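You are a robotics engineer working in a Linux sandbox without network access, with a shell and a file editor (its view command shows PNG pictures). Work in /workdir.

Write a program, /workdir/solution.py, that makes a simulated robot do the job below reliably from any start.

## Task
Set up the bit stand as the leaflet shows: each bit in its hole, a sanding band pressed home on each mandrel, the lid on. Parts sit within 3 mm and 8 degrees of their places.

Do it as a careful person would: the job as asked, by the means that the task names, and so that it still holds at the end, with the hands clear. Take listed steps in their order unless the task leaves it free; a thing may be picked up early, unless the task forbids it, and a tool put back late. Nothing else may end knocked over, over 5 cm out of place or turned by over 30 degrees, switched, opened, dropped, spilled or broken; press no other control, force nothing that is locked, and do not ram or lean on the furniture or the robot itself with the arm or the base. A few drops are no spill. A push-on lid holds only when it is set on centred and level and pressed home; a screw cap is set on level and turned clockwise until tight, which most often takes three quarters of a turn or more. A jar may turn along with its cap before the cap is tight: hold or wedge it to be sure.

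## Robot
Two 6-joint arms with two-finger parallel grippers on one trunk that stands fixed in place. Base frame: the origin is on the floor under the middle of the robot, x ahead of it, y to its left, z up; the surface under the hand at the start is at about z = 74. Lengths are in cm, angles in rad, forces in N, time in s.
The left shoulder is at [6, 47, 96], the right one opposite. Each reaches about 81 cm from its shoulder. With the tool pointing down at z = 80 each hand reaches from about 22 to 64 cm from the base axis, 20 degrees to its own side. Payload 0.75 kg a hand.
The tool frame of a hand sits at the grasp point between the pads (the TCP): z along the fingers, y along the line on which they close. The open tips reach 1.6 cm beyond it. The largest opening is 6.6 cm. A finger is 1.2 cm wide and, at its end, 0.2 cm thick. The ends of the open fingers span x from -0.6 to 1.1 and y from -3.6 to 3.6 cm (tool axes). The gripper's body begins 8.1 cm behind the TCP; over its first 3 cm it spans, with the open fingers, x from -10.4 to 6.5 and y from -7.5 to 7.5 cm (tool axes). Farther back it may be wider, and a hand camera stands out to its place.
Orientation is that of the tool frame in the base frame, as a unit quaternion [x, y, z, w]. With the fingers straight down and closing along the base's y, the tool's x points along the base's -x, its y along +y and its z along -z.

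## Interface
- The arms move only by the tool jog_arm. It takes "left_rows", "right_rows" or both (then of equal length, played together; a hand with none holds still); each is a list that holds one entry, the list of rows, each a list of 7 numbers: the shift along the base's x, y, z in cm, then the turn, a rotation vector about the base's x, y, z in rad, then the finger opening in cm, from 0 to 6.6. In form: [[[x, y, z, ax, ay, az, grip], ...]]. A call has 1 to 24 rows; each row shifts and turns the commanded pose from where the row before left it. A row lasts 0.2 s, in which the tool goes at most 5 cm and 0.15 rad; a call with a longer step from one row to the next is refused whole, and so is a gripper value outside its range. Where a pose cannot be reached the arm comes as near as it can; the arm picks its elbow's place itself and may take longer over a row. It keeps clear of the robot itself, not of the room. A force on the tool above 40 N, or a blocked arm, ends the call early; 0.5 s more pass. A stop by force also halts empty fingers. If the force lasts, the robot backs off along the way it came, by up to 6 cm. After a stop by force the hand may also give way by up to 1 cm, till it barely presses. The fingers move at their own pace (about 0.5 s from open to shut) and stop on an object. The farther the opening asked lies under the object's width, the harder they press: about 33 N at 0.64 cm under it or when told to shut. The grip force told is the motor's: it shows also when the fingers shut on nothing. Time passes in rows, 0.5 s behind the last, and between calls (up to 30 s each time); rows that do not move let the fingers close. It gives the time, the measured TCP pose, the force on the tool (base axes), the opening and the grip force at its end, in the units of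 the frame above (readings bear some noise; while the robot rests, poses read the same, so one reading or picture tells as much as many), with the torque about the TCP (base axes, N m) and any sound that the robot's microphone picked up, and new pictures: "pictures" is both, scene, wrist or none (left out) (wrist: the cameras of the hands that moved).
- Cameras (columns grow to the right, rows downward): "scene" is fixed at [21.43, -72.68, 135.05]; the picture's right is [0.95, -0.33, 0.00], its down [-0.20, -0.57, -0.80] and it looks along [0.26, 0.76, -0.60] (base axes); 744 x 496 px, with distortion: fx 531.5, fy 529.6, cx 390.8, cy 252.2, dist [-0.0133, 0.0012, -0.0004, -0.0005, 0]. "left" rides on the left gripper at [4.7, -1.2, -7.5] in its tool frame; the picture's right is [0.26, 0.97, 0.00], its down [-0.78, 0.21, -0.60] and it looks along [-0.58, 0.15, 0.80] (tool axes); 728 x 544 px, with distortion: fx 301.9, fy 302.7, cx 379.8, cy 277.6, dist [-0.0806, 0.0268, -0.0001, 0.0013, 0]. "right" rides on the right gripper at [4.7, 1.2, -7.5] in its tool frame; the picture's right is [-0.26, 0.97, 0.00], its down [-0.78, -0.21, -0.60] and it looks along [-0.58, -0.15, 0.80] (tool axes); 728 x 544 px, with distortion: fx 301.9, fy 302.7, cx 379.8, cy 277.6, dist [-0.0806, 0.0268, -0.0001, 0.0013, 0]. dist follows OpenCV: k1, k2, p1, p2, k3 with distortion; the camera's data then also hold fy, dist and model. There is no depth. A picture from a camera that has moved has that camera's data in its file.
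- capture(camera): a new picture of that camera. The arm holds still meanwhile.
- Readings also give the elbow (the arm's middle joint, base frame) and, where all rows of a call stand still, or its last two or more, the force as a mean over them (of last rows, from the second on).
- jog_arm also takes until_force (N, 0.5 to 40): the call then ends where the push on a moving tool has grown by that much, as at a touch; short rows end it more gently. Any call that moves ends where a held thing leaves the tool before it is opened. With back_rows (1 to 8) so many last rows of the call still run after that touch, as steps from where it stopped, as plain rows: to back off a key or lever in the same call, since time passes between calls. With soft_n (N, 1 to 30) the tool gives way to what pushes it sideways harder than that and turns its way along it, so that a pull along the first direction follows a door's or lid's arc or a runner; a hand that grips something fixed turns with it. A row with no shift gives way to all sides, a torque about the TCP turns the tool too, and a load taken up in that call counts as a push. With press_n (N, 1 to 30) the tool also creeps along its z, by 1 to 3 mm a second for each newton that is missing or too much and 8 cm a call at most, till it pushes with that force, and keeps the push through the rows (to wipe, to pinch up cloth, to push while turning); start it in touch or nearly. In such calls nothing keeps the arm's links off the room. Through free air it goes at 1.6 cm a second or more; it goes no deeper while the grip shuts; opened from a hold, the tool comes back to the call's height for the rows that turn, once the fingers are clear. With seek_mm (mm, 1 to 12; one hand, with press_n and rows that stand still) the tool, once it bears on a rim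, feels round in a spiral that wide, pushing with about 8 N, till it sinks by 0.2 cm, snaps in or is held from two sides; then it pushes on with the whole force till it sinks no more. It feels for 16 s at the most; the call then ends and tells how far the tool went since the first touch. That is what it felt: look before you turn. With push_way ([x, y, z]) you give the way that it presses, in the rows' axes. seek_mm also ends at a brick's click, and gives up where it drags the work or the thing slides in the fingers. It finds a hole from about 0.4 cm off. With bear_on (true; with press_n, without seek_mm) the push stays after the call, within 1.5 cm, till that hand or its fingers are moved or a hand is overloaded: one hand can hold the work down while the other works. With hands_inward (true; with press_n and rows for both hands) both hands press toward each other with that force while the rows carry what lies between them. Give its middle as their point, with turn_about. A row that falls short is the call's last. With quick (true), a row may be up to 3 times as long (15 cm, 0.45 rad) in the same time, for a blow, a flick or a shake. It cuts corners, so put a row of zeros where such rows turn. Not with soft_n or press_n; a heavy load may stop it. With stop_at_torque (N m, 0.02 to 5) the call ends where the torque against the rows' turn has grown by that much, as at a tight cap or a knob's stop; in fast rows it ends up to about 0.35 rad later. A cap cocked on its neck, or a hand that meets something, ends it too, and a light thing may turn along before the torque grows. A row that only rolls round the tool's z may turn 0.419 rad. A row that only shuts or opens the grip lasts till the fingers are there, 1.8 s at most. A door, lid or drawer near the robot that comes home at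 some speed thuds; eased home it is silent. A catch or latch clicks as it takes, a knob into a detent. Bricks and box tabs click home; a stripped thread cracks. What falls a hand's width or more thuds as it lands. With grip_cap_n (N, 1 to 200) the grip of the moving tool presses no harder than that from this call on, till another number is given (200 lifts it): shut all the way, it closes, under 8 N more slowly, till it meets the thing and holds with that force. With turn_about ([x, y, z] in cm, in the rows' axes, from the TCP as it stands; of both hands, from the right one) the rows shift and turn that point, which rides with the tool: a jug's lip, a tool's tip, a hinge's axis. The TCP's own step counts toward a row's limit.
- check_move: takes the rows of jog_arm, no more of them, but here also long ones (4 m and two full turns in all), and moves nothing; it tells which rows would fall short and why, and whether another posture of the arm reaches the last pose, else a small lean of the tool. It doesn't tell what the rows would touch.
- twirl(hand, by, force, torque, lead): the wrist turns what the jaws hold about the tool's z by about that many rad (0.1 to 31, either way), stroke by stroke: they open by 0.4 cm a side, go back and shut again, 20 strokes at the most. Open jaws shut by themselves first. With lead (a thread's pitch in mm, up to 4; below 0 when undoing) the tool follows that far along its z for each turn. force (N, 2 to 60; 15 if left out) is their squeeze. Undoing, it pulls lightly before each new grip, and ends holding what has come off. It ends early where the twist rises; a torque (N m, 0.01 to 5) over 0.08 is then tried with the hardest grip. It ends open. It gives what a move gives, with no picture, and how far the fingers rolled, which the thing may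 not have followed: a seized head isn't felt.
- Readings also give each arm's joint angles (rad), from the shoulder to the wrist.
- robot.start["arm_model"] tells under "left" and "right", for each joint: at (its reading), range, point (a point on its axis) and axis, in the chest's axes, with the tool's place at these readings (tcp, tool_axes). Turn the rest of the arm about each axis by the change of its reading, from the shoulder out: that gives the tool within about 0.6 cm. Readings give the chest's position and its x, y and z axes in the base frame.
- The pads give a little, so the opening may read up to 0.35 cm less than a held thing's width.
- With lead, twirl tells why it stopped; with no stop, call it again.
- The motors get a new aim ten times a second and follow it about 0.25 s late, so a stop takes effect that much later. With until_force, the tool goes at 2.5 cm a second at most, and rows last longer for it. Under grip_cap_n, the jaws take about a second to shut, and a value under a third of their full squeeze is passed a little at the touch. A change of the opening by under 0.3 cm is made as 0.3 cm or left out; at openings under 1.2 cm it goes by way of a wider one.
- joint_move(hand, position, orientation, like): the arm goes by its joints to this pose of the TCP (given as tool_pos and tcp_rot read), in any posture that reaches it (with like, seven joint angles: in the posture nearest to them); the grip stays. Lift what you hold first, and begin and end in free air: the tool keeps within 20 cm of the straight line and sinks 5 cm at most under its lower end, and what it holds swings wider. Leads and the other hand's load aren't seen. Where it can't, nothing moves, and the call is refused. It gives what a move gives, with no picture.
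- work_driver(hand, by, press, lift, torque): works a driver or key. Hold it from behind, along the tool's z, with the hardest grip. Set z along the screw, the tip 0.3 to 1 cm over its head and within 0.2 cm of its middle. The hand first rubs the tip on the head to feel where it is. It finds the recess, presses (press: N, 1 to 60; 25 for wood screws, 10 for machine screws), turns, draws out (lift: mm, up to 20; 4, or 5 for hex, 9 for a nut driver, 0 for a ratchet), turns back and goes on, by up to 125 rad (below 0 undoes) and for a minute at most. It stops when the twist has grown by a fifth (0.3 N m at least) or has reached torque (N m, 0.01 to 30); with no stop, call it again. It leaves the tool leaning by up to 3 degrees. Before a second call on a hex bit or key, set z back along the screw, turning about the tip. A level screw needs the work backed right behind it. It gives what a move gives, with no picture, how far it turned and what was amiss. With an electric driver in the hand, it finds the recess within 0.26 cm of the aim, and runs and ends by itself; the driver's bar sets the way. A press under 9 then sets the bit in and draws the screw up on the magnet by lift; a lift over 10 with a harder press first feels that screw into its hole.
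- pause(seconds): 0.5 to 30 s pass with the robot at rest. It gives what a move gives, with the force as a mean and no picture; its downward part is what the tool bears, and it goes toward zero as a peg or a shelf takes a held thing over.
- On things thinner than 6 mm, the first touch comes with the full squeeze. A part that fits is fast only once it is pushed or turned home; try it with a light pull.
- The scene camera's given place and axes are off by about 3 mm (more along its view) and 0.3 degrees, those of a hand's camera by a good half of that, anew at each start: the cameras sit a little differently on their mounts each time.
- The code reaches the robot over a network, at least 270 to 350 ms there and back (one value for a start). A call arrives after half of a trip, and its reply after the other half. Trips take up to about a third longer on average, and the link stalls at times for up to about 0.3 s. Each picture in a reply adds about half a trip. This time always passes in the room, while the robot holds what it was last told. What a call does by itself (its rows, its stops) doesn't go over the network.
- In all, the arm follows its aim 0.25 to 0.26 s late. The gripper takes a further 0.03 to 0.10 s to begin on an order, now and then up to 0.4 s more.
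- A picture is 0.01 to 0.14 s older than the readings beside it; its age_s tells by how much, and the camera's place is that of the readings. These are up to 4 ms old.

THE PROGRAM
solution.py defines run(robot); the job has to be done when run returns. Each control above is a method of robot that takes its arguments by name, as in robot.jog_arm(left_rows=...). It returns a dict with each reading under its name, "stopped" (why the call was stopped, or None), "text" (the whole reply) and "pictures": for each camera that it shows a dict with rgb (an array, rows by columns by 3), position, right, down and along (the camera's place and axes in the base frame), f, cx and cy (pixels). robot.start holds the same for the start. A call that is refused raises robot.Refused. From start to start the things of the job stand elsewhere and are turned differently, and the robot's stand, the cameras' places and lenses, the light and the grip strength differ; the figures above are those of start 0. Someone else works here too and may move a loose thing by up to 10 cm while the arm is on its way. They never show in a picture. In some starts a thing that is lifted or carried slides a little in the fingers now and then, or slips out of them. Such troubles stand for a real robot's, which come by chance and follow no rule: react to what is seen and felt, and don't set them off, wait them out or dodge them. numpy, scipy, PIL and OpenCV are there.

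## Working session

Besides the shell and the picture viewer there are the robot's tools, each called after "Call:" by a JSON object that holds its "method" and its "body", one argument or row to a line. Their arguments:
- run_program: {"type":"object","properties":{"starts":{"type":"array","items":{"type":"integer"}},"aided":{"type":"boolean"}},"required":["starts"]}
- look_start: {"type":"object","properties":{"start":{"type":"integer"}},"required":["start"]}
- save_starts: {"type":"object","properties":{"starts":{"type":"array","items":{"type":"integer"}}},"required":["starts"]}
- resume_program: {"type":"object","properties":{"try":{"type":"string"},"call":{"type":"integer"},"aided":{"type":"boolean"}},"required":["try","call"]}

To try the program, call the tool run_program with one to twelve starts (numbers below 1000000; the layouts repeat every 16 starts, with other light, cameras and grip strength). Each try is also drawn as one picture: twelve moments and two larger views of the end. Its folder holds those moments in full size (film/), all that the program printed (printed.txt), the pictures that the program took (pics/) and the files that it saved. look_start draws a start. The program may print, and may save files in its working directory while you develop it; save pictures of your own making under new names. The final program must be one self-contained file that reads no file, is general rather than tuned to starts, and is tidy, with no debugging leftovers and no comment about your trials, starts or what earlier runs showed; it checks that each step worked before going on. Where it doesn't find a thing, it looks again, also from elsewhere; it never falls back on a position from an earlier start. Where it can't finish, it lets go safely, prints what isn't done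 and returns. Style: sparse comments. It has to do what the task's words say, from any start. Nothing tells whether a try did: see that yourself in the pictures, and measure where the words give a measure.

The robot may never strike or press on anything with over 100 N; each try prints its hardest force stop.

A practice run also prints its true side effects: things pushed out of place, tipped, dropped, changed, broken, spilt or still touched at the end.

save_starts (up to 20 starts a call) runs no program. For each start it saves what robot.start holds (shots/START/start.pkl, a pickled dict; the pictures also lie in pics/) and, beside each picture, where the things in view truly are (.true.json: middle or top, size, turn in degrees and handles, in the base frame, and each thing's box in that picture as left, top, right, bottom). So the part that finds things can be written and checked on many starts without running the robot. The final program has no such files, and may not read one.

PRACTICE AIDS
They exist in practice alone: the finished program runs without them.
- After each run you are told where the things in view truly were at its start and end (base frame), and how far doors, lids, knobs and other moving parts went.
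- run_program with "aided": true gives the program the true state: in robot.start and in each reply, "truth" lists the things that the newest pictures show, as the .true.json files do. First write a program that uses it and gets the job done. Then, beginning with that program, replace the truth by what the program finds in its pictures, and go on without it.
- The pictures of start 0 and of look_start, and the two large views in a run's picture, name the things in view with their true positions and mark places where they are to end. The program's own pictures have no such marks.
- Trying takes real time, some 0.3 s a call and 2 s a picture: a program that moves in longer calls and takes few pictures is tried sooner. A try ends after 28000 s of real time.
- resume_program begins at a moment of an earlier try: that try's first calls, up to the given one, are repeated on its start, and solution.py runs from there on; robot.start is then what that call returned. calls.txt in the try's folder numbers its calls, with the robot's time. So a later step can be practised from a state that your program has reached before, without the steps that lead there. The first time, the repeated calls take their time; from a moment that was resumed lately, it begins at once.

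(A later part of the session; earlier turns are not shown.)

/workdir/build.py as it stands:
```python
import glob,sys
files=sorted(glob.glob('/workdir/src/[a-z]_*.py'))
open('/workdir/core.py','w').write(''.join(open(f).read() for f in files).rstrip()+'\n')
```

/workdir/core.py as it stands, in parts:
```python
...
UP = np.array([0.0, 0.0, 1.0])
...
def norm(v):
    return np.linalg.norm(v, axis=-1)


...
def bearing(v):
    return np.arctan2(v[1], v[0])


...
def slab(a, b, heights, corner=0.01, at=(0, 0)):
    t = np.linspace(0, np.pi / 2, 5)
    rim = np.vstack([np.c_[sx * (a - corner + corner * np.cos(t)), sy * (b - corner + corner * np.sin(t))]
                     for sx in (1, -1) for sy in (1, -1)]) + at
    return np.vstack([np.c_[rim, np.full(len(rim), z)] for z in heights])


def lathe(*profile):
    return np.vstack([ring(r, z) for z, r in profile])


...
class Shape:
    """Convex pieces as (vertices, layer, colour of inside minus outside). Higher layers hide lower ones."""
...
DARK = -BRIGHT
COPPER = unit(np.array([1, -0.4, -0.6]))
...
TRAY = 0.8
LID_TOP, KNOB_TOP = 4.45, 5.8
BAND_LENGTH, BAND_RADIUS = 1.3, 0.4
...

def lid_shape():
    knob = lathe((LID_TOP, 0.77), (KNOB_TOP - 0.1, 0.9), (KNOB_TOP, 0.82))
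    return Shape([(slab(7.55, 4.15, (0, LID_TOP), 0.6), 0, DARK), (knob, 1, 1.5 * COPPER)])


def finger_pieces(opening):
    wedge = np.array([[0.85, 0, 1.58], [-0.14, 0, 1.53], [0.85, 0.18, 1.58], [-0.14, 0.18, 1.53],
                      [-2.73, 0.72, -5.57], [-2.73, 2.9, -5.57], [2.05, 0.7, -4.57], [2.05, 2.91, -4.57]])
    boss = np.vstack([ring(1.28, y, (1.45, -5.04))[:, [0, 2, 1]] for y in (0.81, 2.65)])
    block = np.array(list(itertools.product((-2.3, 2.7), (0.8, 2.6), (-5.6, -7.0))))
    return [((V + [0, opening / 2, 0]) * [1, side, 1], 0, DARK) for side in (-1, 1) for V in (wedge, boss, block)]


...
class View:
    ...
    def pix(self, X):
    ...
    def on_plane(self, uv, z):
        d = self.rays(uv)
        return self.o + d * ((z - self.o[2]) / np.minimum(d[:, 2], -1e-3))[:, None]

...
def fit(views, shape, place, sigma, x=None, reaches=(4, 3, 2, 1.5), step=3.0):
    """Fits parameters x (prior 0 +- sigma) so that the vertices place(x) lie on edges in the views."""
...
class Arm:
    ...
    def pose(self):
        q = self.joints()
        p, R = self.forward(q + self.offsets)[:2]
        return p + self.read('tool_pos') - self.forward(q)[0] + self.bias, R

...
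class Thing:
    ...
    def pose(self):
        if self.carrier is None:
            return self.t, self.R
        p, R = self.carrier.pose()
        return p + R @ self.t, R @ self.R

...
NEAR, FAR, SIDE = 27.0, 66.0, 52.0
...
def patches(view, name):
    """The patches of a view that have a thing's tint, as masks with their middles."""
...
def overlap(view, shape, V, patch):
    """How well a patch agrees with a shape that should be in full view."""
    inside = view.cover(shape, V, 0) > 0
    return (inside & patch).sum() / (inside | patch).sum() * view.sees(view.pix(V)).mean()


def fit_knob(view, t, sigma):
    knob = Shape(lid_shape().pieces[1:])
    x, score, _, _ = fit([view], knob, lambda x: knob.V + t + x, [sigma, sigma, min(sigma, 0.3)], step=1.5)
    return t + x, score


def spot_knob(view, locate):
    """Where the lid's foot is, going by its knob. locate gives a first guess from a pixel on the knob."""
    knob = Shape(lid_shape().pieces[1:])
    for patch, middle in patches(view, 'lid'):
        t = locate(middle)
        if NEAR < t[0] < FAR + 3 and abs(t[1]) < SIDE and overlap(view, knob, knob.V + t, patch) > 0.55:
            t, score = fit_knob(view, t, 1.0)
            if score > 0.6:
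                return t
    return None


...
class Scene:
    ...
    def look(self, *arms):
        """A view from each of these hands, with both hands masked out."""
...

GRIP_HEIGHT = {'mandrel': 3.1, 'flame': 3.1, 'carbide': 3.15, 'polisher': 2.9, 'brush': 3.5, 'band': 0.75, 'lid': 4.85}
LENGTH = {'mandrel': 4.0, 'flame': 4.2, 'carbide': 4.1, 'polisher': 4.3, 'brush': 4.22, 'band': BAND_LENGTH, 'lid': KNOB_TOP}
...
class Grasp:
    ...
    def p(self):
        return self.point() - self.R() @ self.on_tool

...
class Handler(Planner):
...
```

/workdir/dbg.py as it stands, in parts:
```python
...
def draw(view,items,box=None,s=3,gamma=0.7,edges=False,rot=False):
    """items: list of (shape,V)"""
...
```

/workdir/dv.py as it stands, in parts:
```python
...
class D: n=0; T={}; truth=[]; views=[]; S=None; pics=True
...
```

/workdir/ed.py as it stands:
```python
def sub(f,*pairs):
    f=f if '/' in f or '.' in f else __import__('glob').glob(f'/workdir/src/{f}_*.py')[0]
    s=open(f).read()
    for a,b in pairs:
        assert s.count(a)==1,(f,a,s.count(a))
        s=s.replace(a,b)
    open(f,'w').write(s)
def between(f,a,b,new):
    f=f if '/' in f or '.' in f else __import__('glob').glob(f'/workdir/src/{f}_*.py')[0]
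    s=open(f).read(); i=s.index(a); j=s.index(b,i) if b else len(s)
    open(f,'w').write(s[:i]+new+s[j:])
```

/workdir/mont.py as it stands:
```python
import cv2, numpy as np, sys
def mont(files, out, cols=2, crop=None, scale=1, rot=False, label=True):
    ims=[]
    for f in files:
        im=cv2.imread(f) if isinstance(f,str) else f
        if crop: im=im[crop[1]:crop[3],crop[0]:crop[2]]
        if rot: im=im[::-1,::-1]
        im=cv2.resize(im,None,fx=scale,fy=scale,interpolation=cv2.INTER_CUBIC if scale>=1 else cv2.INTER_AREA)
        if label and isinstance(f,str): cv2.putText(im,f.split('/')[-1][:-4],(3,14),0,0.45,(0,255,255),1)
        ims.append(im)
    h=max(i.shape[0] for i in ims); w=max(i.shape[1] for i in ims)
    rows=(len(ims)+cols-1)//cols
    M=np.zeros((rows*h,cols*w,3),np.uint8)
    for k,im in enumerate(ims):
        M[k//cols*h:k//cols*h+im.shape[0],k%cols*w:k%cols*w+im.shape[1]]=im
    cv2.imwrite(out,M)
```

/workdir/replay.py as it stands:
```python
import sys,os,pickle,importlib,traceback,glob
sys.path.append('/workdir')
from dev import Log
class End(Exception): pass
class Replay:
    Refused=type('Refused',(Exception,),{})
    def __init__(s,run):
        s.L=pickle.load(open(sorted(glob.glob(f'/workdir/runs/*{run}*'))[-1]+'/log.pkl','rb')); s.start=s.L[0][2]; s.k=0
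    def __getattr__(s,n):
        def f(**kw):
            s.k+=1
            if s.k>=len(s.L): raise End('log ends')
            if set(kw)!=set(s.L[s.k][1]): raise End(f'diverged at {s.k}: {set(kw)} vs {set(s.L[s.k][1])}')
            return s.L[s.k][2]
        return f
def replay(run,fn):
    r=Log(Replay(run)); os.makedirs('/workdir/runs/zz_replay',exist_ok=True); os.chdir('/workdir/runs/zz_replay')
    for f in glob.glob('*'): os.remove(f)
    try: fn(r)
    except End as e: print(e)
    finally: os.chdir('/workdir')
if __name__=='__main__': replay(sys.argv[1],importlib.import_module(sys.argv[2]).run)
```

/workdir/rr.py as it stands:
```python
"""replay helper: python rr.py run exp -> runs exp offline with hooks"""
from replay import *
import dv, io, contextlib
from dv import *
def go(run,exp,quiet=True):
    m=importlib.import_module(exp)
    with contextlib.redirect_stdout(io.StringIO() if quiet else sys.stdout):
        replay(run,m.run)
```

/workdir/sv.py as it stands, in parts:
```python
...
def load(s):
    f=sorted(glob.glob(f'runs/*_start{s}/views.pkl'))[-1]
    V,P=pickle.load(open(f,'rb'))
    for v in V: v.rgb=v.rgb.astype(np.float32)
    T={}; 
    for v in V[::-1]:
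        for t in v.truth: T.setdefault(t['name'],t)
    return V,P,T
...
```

View /workdir/v/a.png

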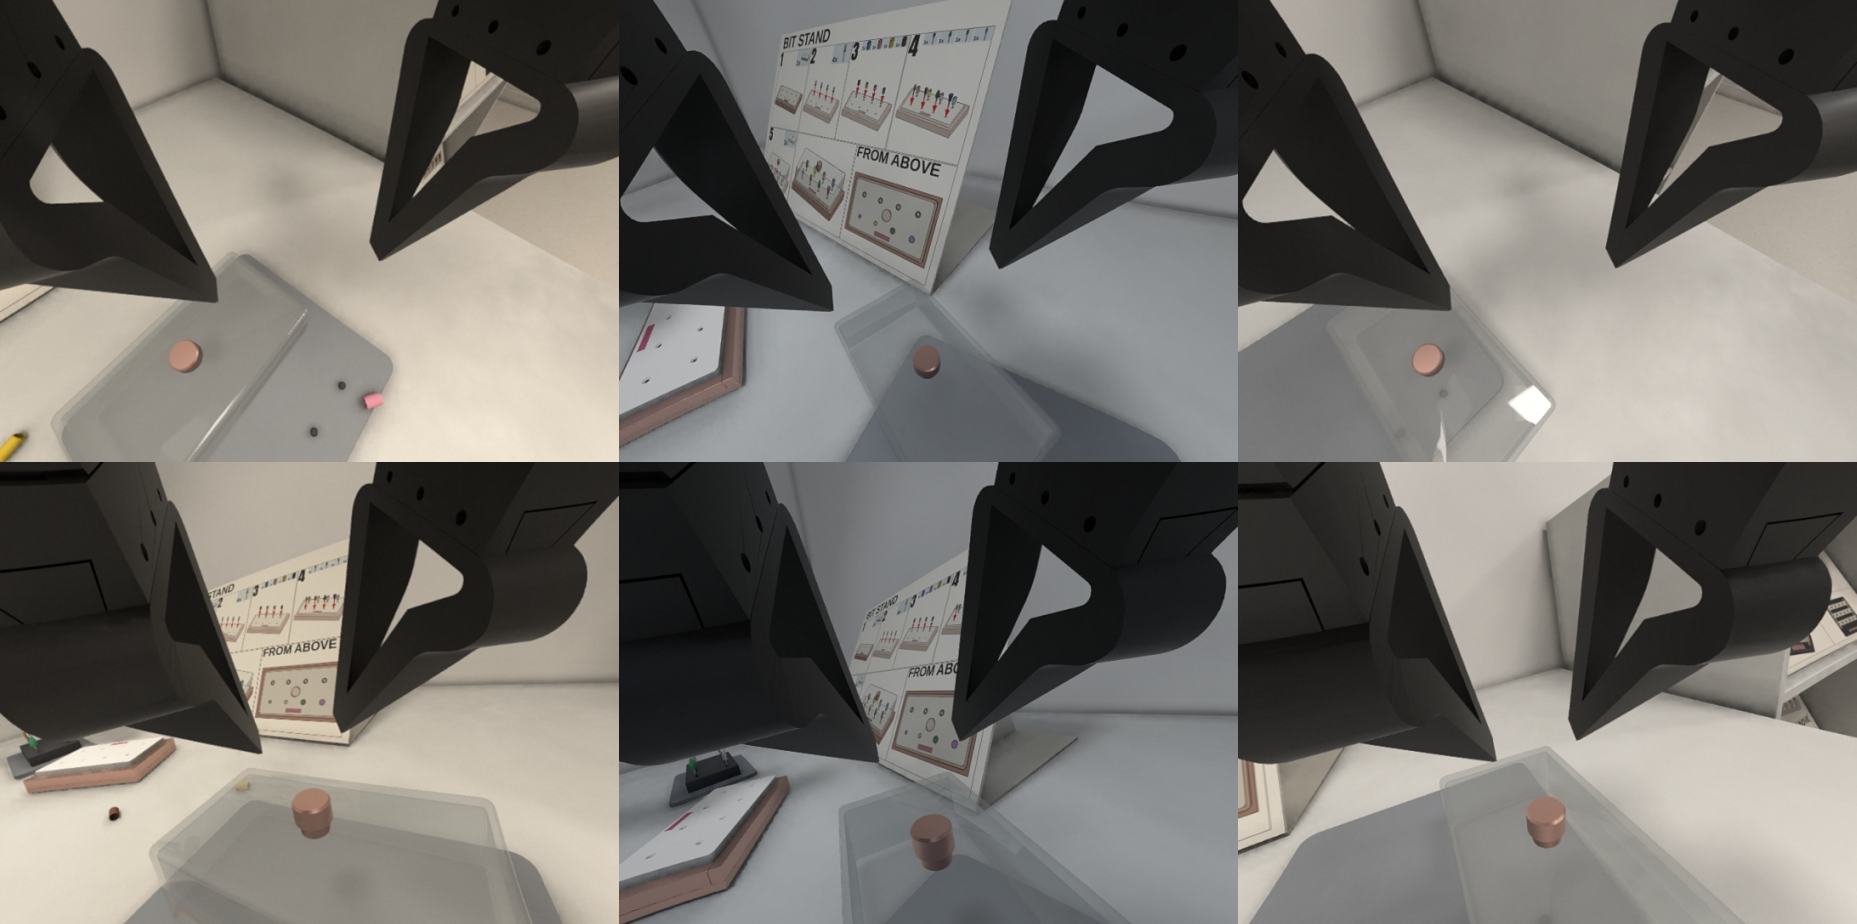

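```bash
cd /workdir && cat > t46.py <<'E'
from rr import *
D.pics=False; out=[]
import core
def sbg(S,grasp,first):
    v=S.look(grasp.arm)[0]; v.arm=None; out.append((v,grasp.thing.pose(),[t for t in D.truth if 'lid' in t['name']])); raise End('x')
Handler.sight_before_grasp=sbg
for r in ('043_start0','043_start2','043_start10'): go(r,'exp18')
pickle.dump(out,open('v/knobs.pkl','wb'))
E
python t46.py; cat > t47.py <<'E'
from dv import *
from mont import mont
ims=[]
for v,(t,R),T in pickle.load(open('v/knobs.pkl','rb')):
    def sh(x): return Shape([(lathe((4.45,.65),(5.0,.65)),0,1.5*COPPER),(lathe((5.0,.9),(5.7,.9),(5.8,.8)),1,1.5*COPPER)])
    ps=list(patches(v,'lid')); ps.sort(key=lambda p:norm(p[1]-v.pix(t+5.2*UP))); t0=v.on_plane(ps[0][1],t[2]+5.2)[0]-5.2*UP
    def place(x): return np.vstack([lathe((4.45+x[3],.65+x[4]),(5.0+x[5],.65+x[4])),lathe((5.0+x[5],.9),(5.7+x[6],.9),(5.8,.8+x[6]))])+t0+x[:3]
    x,s,_,_=fit([v],sh(0),place,[.5,.5,.5,.2,.2,.2,.05],reaches=(8,6,4,3,2,2,1.5),step=1.5)
    print(x,s,t0+x[:3],t,T[0]['centre'],T[0]['tilt'],T[0]['yaw'],np.degrees(bearing(R[:,0])),[ (p[0].sum(),p[1]) for p in ps[:2]])
    ims.append(dbg.draw(v,[(sh(0),place(x))],45,6,rot=True))
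mont(ims,'v/a.png',3)
E
python t47.py
```

```text
[ 0.32  0.24 -0.18 -0.25  0.05 -0.22  0.01] 0.5540846117696157 [ 50.18 -30.86  74.8 ] [ 50.03 -30.86  74.98] [49.9, -31.1, 77.7] 0 -84.0 99.0 [(np.int64(2179), array([359.26, 131.2 ])), (np.int64(46), array([382.43, 250.98]))]
[ 0.25  0.29 -0.14 -0.24  0.06 -0.21  0.02] 0.514131009379207 [ 60.41 -14.78  74.85] [ 60.34 -14.83  74.99] [60.1, -15.4, 77.7] 0 64.0 63.0 [(np.int64(2683), array([357.62,  97.18])), (np.int64(17), array([361.76, 204.47]))]
[ 0.13 -0.06 -0.03 -0.12  0.16 -0.55  0.02] 0.49833551509039775 [ 47.47 -32.82  74.67] [ 47.51 -32.85  74.7 ] [47.1, -33.0, 77.6] 5 179.0 176.99999999999997 [(np.int64(2244), array([364.61, 120.91])), (np.int64(28), array([ 55.04, 332.57]))]
```

View /workdir/v/a.png

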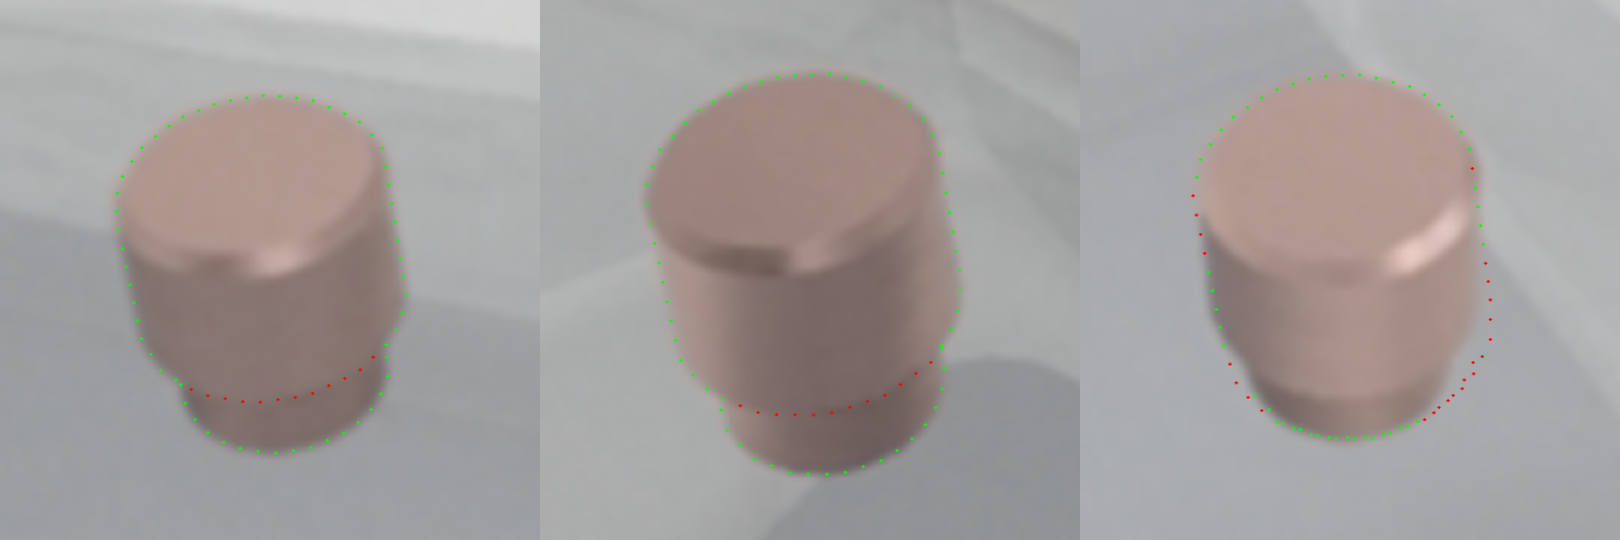

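```bash
cd /workdir && python - <<'E'
from ed import *
sub('b',("LID_TOP, KNOB_TOP = 4.45, 5.8","LID_TOP, KNOB_TOP = 4.2, 5.8"))
between('b',"def lid_shape","def finger_pieces","""def lid_shape():
    neck, head = lathe((LID_TOP, 0.7), (4.8, 0.7)), lathe((4.8, 0.9), (KNOB_TOP - 0.1, 0.9), (KNOB_TOP, 0.81))
    return Shape([(slab(7.55, 4.15, (0, LID_TOP), 0.6), 0, 3 * DARK), (neck, 1, 1.5 * COPPER), (head, 1, 1.5 * COPPER)])


""")
sub('h',("'lid': 4.85}","'lid': 5.15}"))
sub('f',("    x, score, _, _ = fit([view], knob, lambda x: knob.V + t + x, [sigma, sigma, min(sigma, 0.3)], step=1.5)",
"    x, score, _, _ = fit([view], knob, lambda x: knob.V + t + x, [sigma] * 3, reaches=(8, 6, 4, 3, 2, 1.5), step=1.5)"),
("        if NEAR < t[0] < FAR + 3 and abs(t[1]) < SIDE and overlap(view, knob, knob.V + t, patch) > 0.55:\n            t, score = fit_knob(view, t, 1.0)",
 "        if NEAR < t[0] < FAR + 6 and abs(t[1]) < SIDE and overlap(view, knob, knob.V + t, patch) > 0.5:\n            t, score = fit_knob(view, t, 0.6)"))
E
python build.py
```

```text
(no output)
```

Call:
{"method": "run_program", "body": {
  "starts": [0,2,10],
  "aided": true
}}

```text
start 0: the program ran to its end; ended at 378 s after 138 calls; force stops 0; side effects: fb lid is still touched; fb lid does not stay where it was left; picture: runs/044_start0/film.png
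truly, at the start (base frame, cm): bit stand base middle [51.6, 4.8, 75.3], turned 120.0 degrees; ceramic flame bit middle [51.1, 24.9, 77.1], turned -92.0 degrees; carbide barrel bit middle [47.3, 32.2, 77.0], turned -92.0 degrees; silicone polisher bit middle [46.9, 21.5, 77.2], turned -92.0 degrees; nylon brush bit middle [51.1, 28.5, 77.1], turned -92.0 degrees; band mandrel middle [47.2, 28.6, 77.0], turned -92.0 degrees; band mandrel middle [47.1, 25.0, 77.0], turned -92.0 degrees; band mandrel middle [51.3, 32.1, 77.0], turned -92.0 degrees; band mandrel middle [50.9, 21.3, 77.0], turned -92.0 degrees; bit stand lid middle [49.9, -31.1, 77.7], turned -84.0 degrees; brown sanding band middle [47.4, -9.2, 74.4], turned -19.0 degrees; yellow sanding band middle [56.0, -18.5, 74.4], turned 22.0 degrees; pink sanding band middle [39.5, -38.1, 75.2], turned 148.0 degrees; blue sanding band middle [63.1, -10.9, 74.4], turned -5.0 degrees; bit board middle [49.1, 26.8, 75.2], turned -92.0 degrees; band board middle [46.9, -31.4, 74.6], turned -84.0 degrees
truly, at the end (base frame, cm): bit stand base middle [51.6, 4.8, 75.3], turned 120.0 degrees; ceramic flame bit middle [51.1, 24.9, 77.1], turned -92.0 degrees; carbide barrel bit middle [47.3, 32.2, 77.0], turned -92.0 degrees; silicone polisher bit middle [46.9, 21.5, 77.2], turned -92.0 degrees; nylon brush bit middle [51.1, 28.5, 77.1], turned -92.0 degrees; band mandrel middle [47.2, 28.6, 77.0], turned -92.0 degrees; band mandrel middle [47.1, 25.0, 77.0], turned -92.0 degrees; band mandrel middle [51.3, 32.1, 77.0], turned -92.0 degrees; band mandrel middle [50.9, 21.3, 77.0], turned -92.0 degrees; bit stand lid middle [51.6, 4.8, 79.9], turned -59.0 degrees; brown sanding band middle [47.4, -9.2, 74.4],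 turned -19.0 degrees; yellow sanding band middle [56.0, -18.5, 74.4], turned 22.0 degrees; pink sanding band middle [39.5, -38.1, 75.2], turned 148.0 degrees; blue sanding band middle [63.1, -10.9, 74.4], turned -5.0 degrees; bit board middle [49.1, 26.8, 75.2], turned -92.0 degrees; bit stand leaflet middle [76.1, -3.7, 87.3], turned -89.0 degrees

start 2: the program ran to its end; ended at 979 s after 375 calls; force stops 0; side effects: none; picture: runs/044_start2/film.png
truly, at the start (base frame, cm): bit stand base middle [53.4, 8.6, 75.3], turned -123.0 degrees; ceramic flame bit middle [56.7, 31.0, 77.1], turned -91.0 degrees; carbide barrel bit middle [52.8, 38.3, 77.0], turned -91.0 degrees; silicone polisher bit middle [52.6, 27.5, 77.2], turned -91.0 degrees; nylon brush bit middle [56.7, 34.6, 77.1], turned -91.0 degrees; band mandrel middle [52.8, 34.7, 77.0], turned -91.0 degrees; band mandrel middle [52.7, 31.1, 77.0], turned -91.0 degrees; band mandrel middle [56.8, 38.2, 77.0], turned -91.0 degrees; band mandrel middle [56.6, 27.4, 77.0], turned -91.0 degrees; bit stand lid middle [60.1, -15.4, 77.7], turned 64.0 degrees; brown sanding band middle [39.1, -13.8, 74.4], turned -52.0 degrees; yellow sanding band middle [48.4, -38.5, 74.4], turned -68.0 degrees; pink sanding band middle [48.7, -18.6, 75.2], turned 170.0 degrees; blue sanding band middle [36.2, -7.1, 74.4], turned 115.0 degrees; band board middle [56.0, -21.8, 74.6], turned -90.0 degrees; bit board middle [54.7, 32.8, 75.2], turned -91.0 degrees
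truly, at the end (base frame, cm): bit stand base middle [53.4, 8.6, 75.3], turned -123.0 degrees; ceramic flame bit middle [56.7, 31.0, 77.1], turned -91.0 degrees; band mandrel middle [56.6, 27.4, 77.0], turned -91.0 degrees; bit stand lid middle [60.1, -15.4, 77.7], turned 64.0 degrees; brown sanding band middle [39.1, -13.8, 74.4], turned -52.0 degrees; yellow sanding band middle [48.4, -38.5, 74.4], turned -68.0 degrees; pink sanding band middle [48.7, -18.6, 75.2], turned 170.0 degrees; blue sanding band middle [36.2, -7.1, 74.4], turned 115.0 degrees; band board middle [56.0, -21.8, 74.6], turned -90.0 degrees; bit board middle [54.7, 32.8, 75.2], turned -91.0 degrees; bit stand leaflet middle [81.8, 8.2, 87.3], turned -99.0 degrees

start 10: the program ran to its end; ended at 372 s after 117 calls; force stops 0; side effects: none; picture: runs/044_start10/film.png
truly, at the start (base frame, cm): bit stand base middle [51.6, 4.3, 75.3], turned 58.0 degrees; ceramic flame bit middle [52.3, 25.6, 77.1], turned -89.0 degrees; silicone polisher bit middle [48.3, 22.0, 77.2], turned -89.0 degrees; nylon brush bit middle [52.2, 29.3, 77.1], turned -89.0 degrees; band mandrel middle [48.2, 29.1, 77.0], turned -89.0 degrees; band mandrel middle [48.3, 25.5, 77.0], turned -89.0 degrees; band mandrel middle [52.1, 32.8, 77.0], turned -89.0 degrees; band mandrel middle [52.4, 22.0, 77.0], turned -89.0 degrees; bit stand lid middle [47.1, -33.0, 77.6], turned 179.0 degrees; brown sanding band middle [42.1, -11.3, 74.4], turned 123.0 degrees; yellow sanding band middle [37.8, -18.7, 74.4], turned -124.0 degrees; pink sanding band middle [57.2, -7.3, 74.4], turned -80.0 degrees; blue sanding band middle [41.0, -2.6, 74.4], turned -77.0 degrees; bit board middle [50.3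, 27.4, 75.2], turned -89.0 degrees; band board middle [52.2, -26.8, 74.6], turned -94.0 degrees; bit stand leaflet middle [74.2, 4.6, 87.3], turned -93.0 degrees
truly, at the end (base frame, cm): bit stand base middle [51.6, 4.3, 75.3], turned 58.0 degrees; ceramic flame bit middle [52.3, 25.6, 77.1], turned -89.0 degrees; carbide barrel bit middle [48.1, 32.7, 77.0], turned -89.0 degrees; silicone polisher bit middle [48.3, 22.0, 77.2], turned -89.0 degrees; nylon brush bit middle [52.2, 29.3, 77.1], turned -89.0 degrees; band mandrel middle [48.2, 29.1, 77.0], turned -89.0 degrees; band mandrel middle [48.3, 25.5, 77.0], turned -89.0 degrees; band mandrel middle [52.1, 32.8, 77.0], turned -89.0 degrees; band mandrel middle [52.4, 22.0, 77.0], turned -89.0 degrees; bit stand lid middle [47.1, -33.0, 77.6], turned 179.0 degrees; band board middle [52.2, -26.8, 74.6], turned -94.0 degrees; bit board middle [50.3, 27.4, 75.2], turned -89.0 degrees; bit stand leaflet middle [74.2, 4.6, 87.3], turned -93.0 degrees; press-on nail case middle [37.3, -27.0, 49.5], turned 0.0 degrees; order board middle [44.5, -27.0, 48.3], turned -90.0 degrees
```

```bash
cd /workdir; for r in runs/044*; do echo $r; sed -n '/chose lid/,$p' $r/out.txt | sed 's/array//g' | cut -c1-220 | tail -22; done;  python - <<'E'
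from mont import *; import glob
f=[x for r in ('044_start0','044_start2','044_start10') for x in sorted(glob.glob(f'runs/{r}/d*_lid.jpg'))[-2:]]
mont(f[::2]+f[1::2],'v/a.png',3,scale=.85)
E
```

```text
runs/044_start0
   chose lid right direct tilt 0.84 open 3.2 at [ 50.11 -30.86  74.81] call 90
   sink True [1.34 0.94 0.28] push 0.2 calls 10
   sink True [ 0.46 -0.29 -0.36] push 0.2 calls 5
   grip 0 {'grip_cap_n': 12} 1.73 10.0
   grip 0 {'grip_cap_n': 12} 1.73 9.7
   grip 0 {'grip_cap_n': 200} 1.65 29.1
   lift 2.5 [-2.65 -1.38 20.28]
picked [([49.9, -31.1, 77.7], 0, -84.0)] [ 4.03 -0.01  5.07] [[-0.44  0.54 -0.72]
 [ 0.78  0.63  0.  ]
 [ 0.46 -0.56 -0.69]] 113
   sink True [-0.71 -2.37 -0.95] push -0.2 calls 0
[True, True]
4.5 true [([51.5, 4.6, 83.1], 0, -59.0)] [([51.6, 4.8, 75.3], 0, 120.0)] model [51.32  4.73 83.1 ] [-0.    0.01  1.  ] 120.77096176396542 120.65522816390687
   sink True [-0.21  1.27 -1.14] push -1.5 calls 12
 NOT registered right base #10
[False, True]
2.5 true [([51.6, 5.0, 81.1], 1, -59.0)] [([51.6, 4.8, 75.3], 0, 120.0)] model [51.43  5.12 81.06] [0.   0.01 1.  ] 120.76420565175431 120.65522816390687
   sink True [-0.15 -0.13 -0.84] push -0.1 calls 9
[True, True]
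1.3 true [([51.6, 4.8, 80.0], 0, -59.0)] [([51.6, 4.8, 75.3], 0, 120.0)] model [51.47  5.04 79.9 ] [0.   0.01 1.  ] 120.81862833743877 120.65522816390687
runs/044_start10
   chose lid right direct tilt 0.68 open 3.2 at [ 47.58 -32.8   74.5 ] call 84
the lid is not where it was; looking again
   chose lid right direct tilt 0.68 open 3.2 at [ 47.56 -32.79  74.5 ] call 92
the lid is not where it was; looking again
   chose lid right direct tilt 0.68 open 3.2 at [ 47.54 -32.84  74.57] call 100
the lid is not where it was; looking again
   chose lid right direct tilt 0.68 open 3.2 at [ 47.53 -32.81  74.49] call 108
the lid is not where it was; looking again
   chose lid right direct tilt 0.68 open 3.2 at [ 47.55 -32.84  74.53] call 116
the lid is not where it was; looking again
Traceback (most recent call last):
  File "solution.py", line 6, in run
    try: exp.run(robot)
         ~~~~~~~^^^^^^^
  File "/workdir/exp18.py", line 5, in run
    arm=S.attempt(S.fetch,'lid',goal()); lid=arm.held
  File "/workdir/core.py", line 1670, in attempt
    raise Trouble('gave up')
core.Trouble: gave up
runs/044_start2
```

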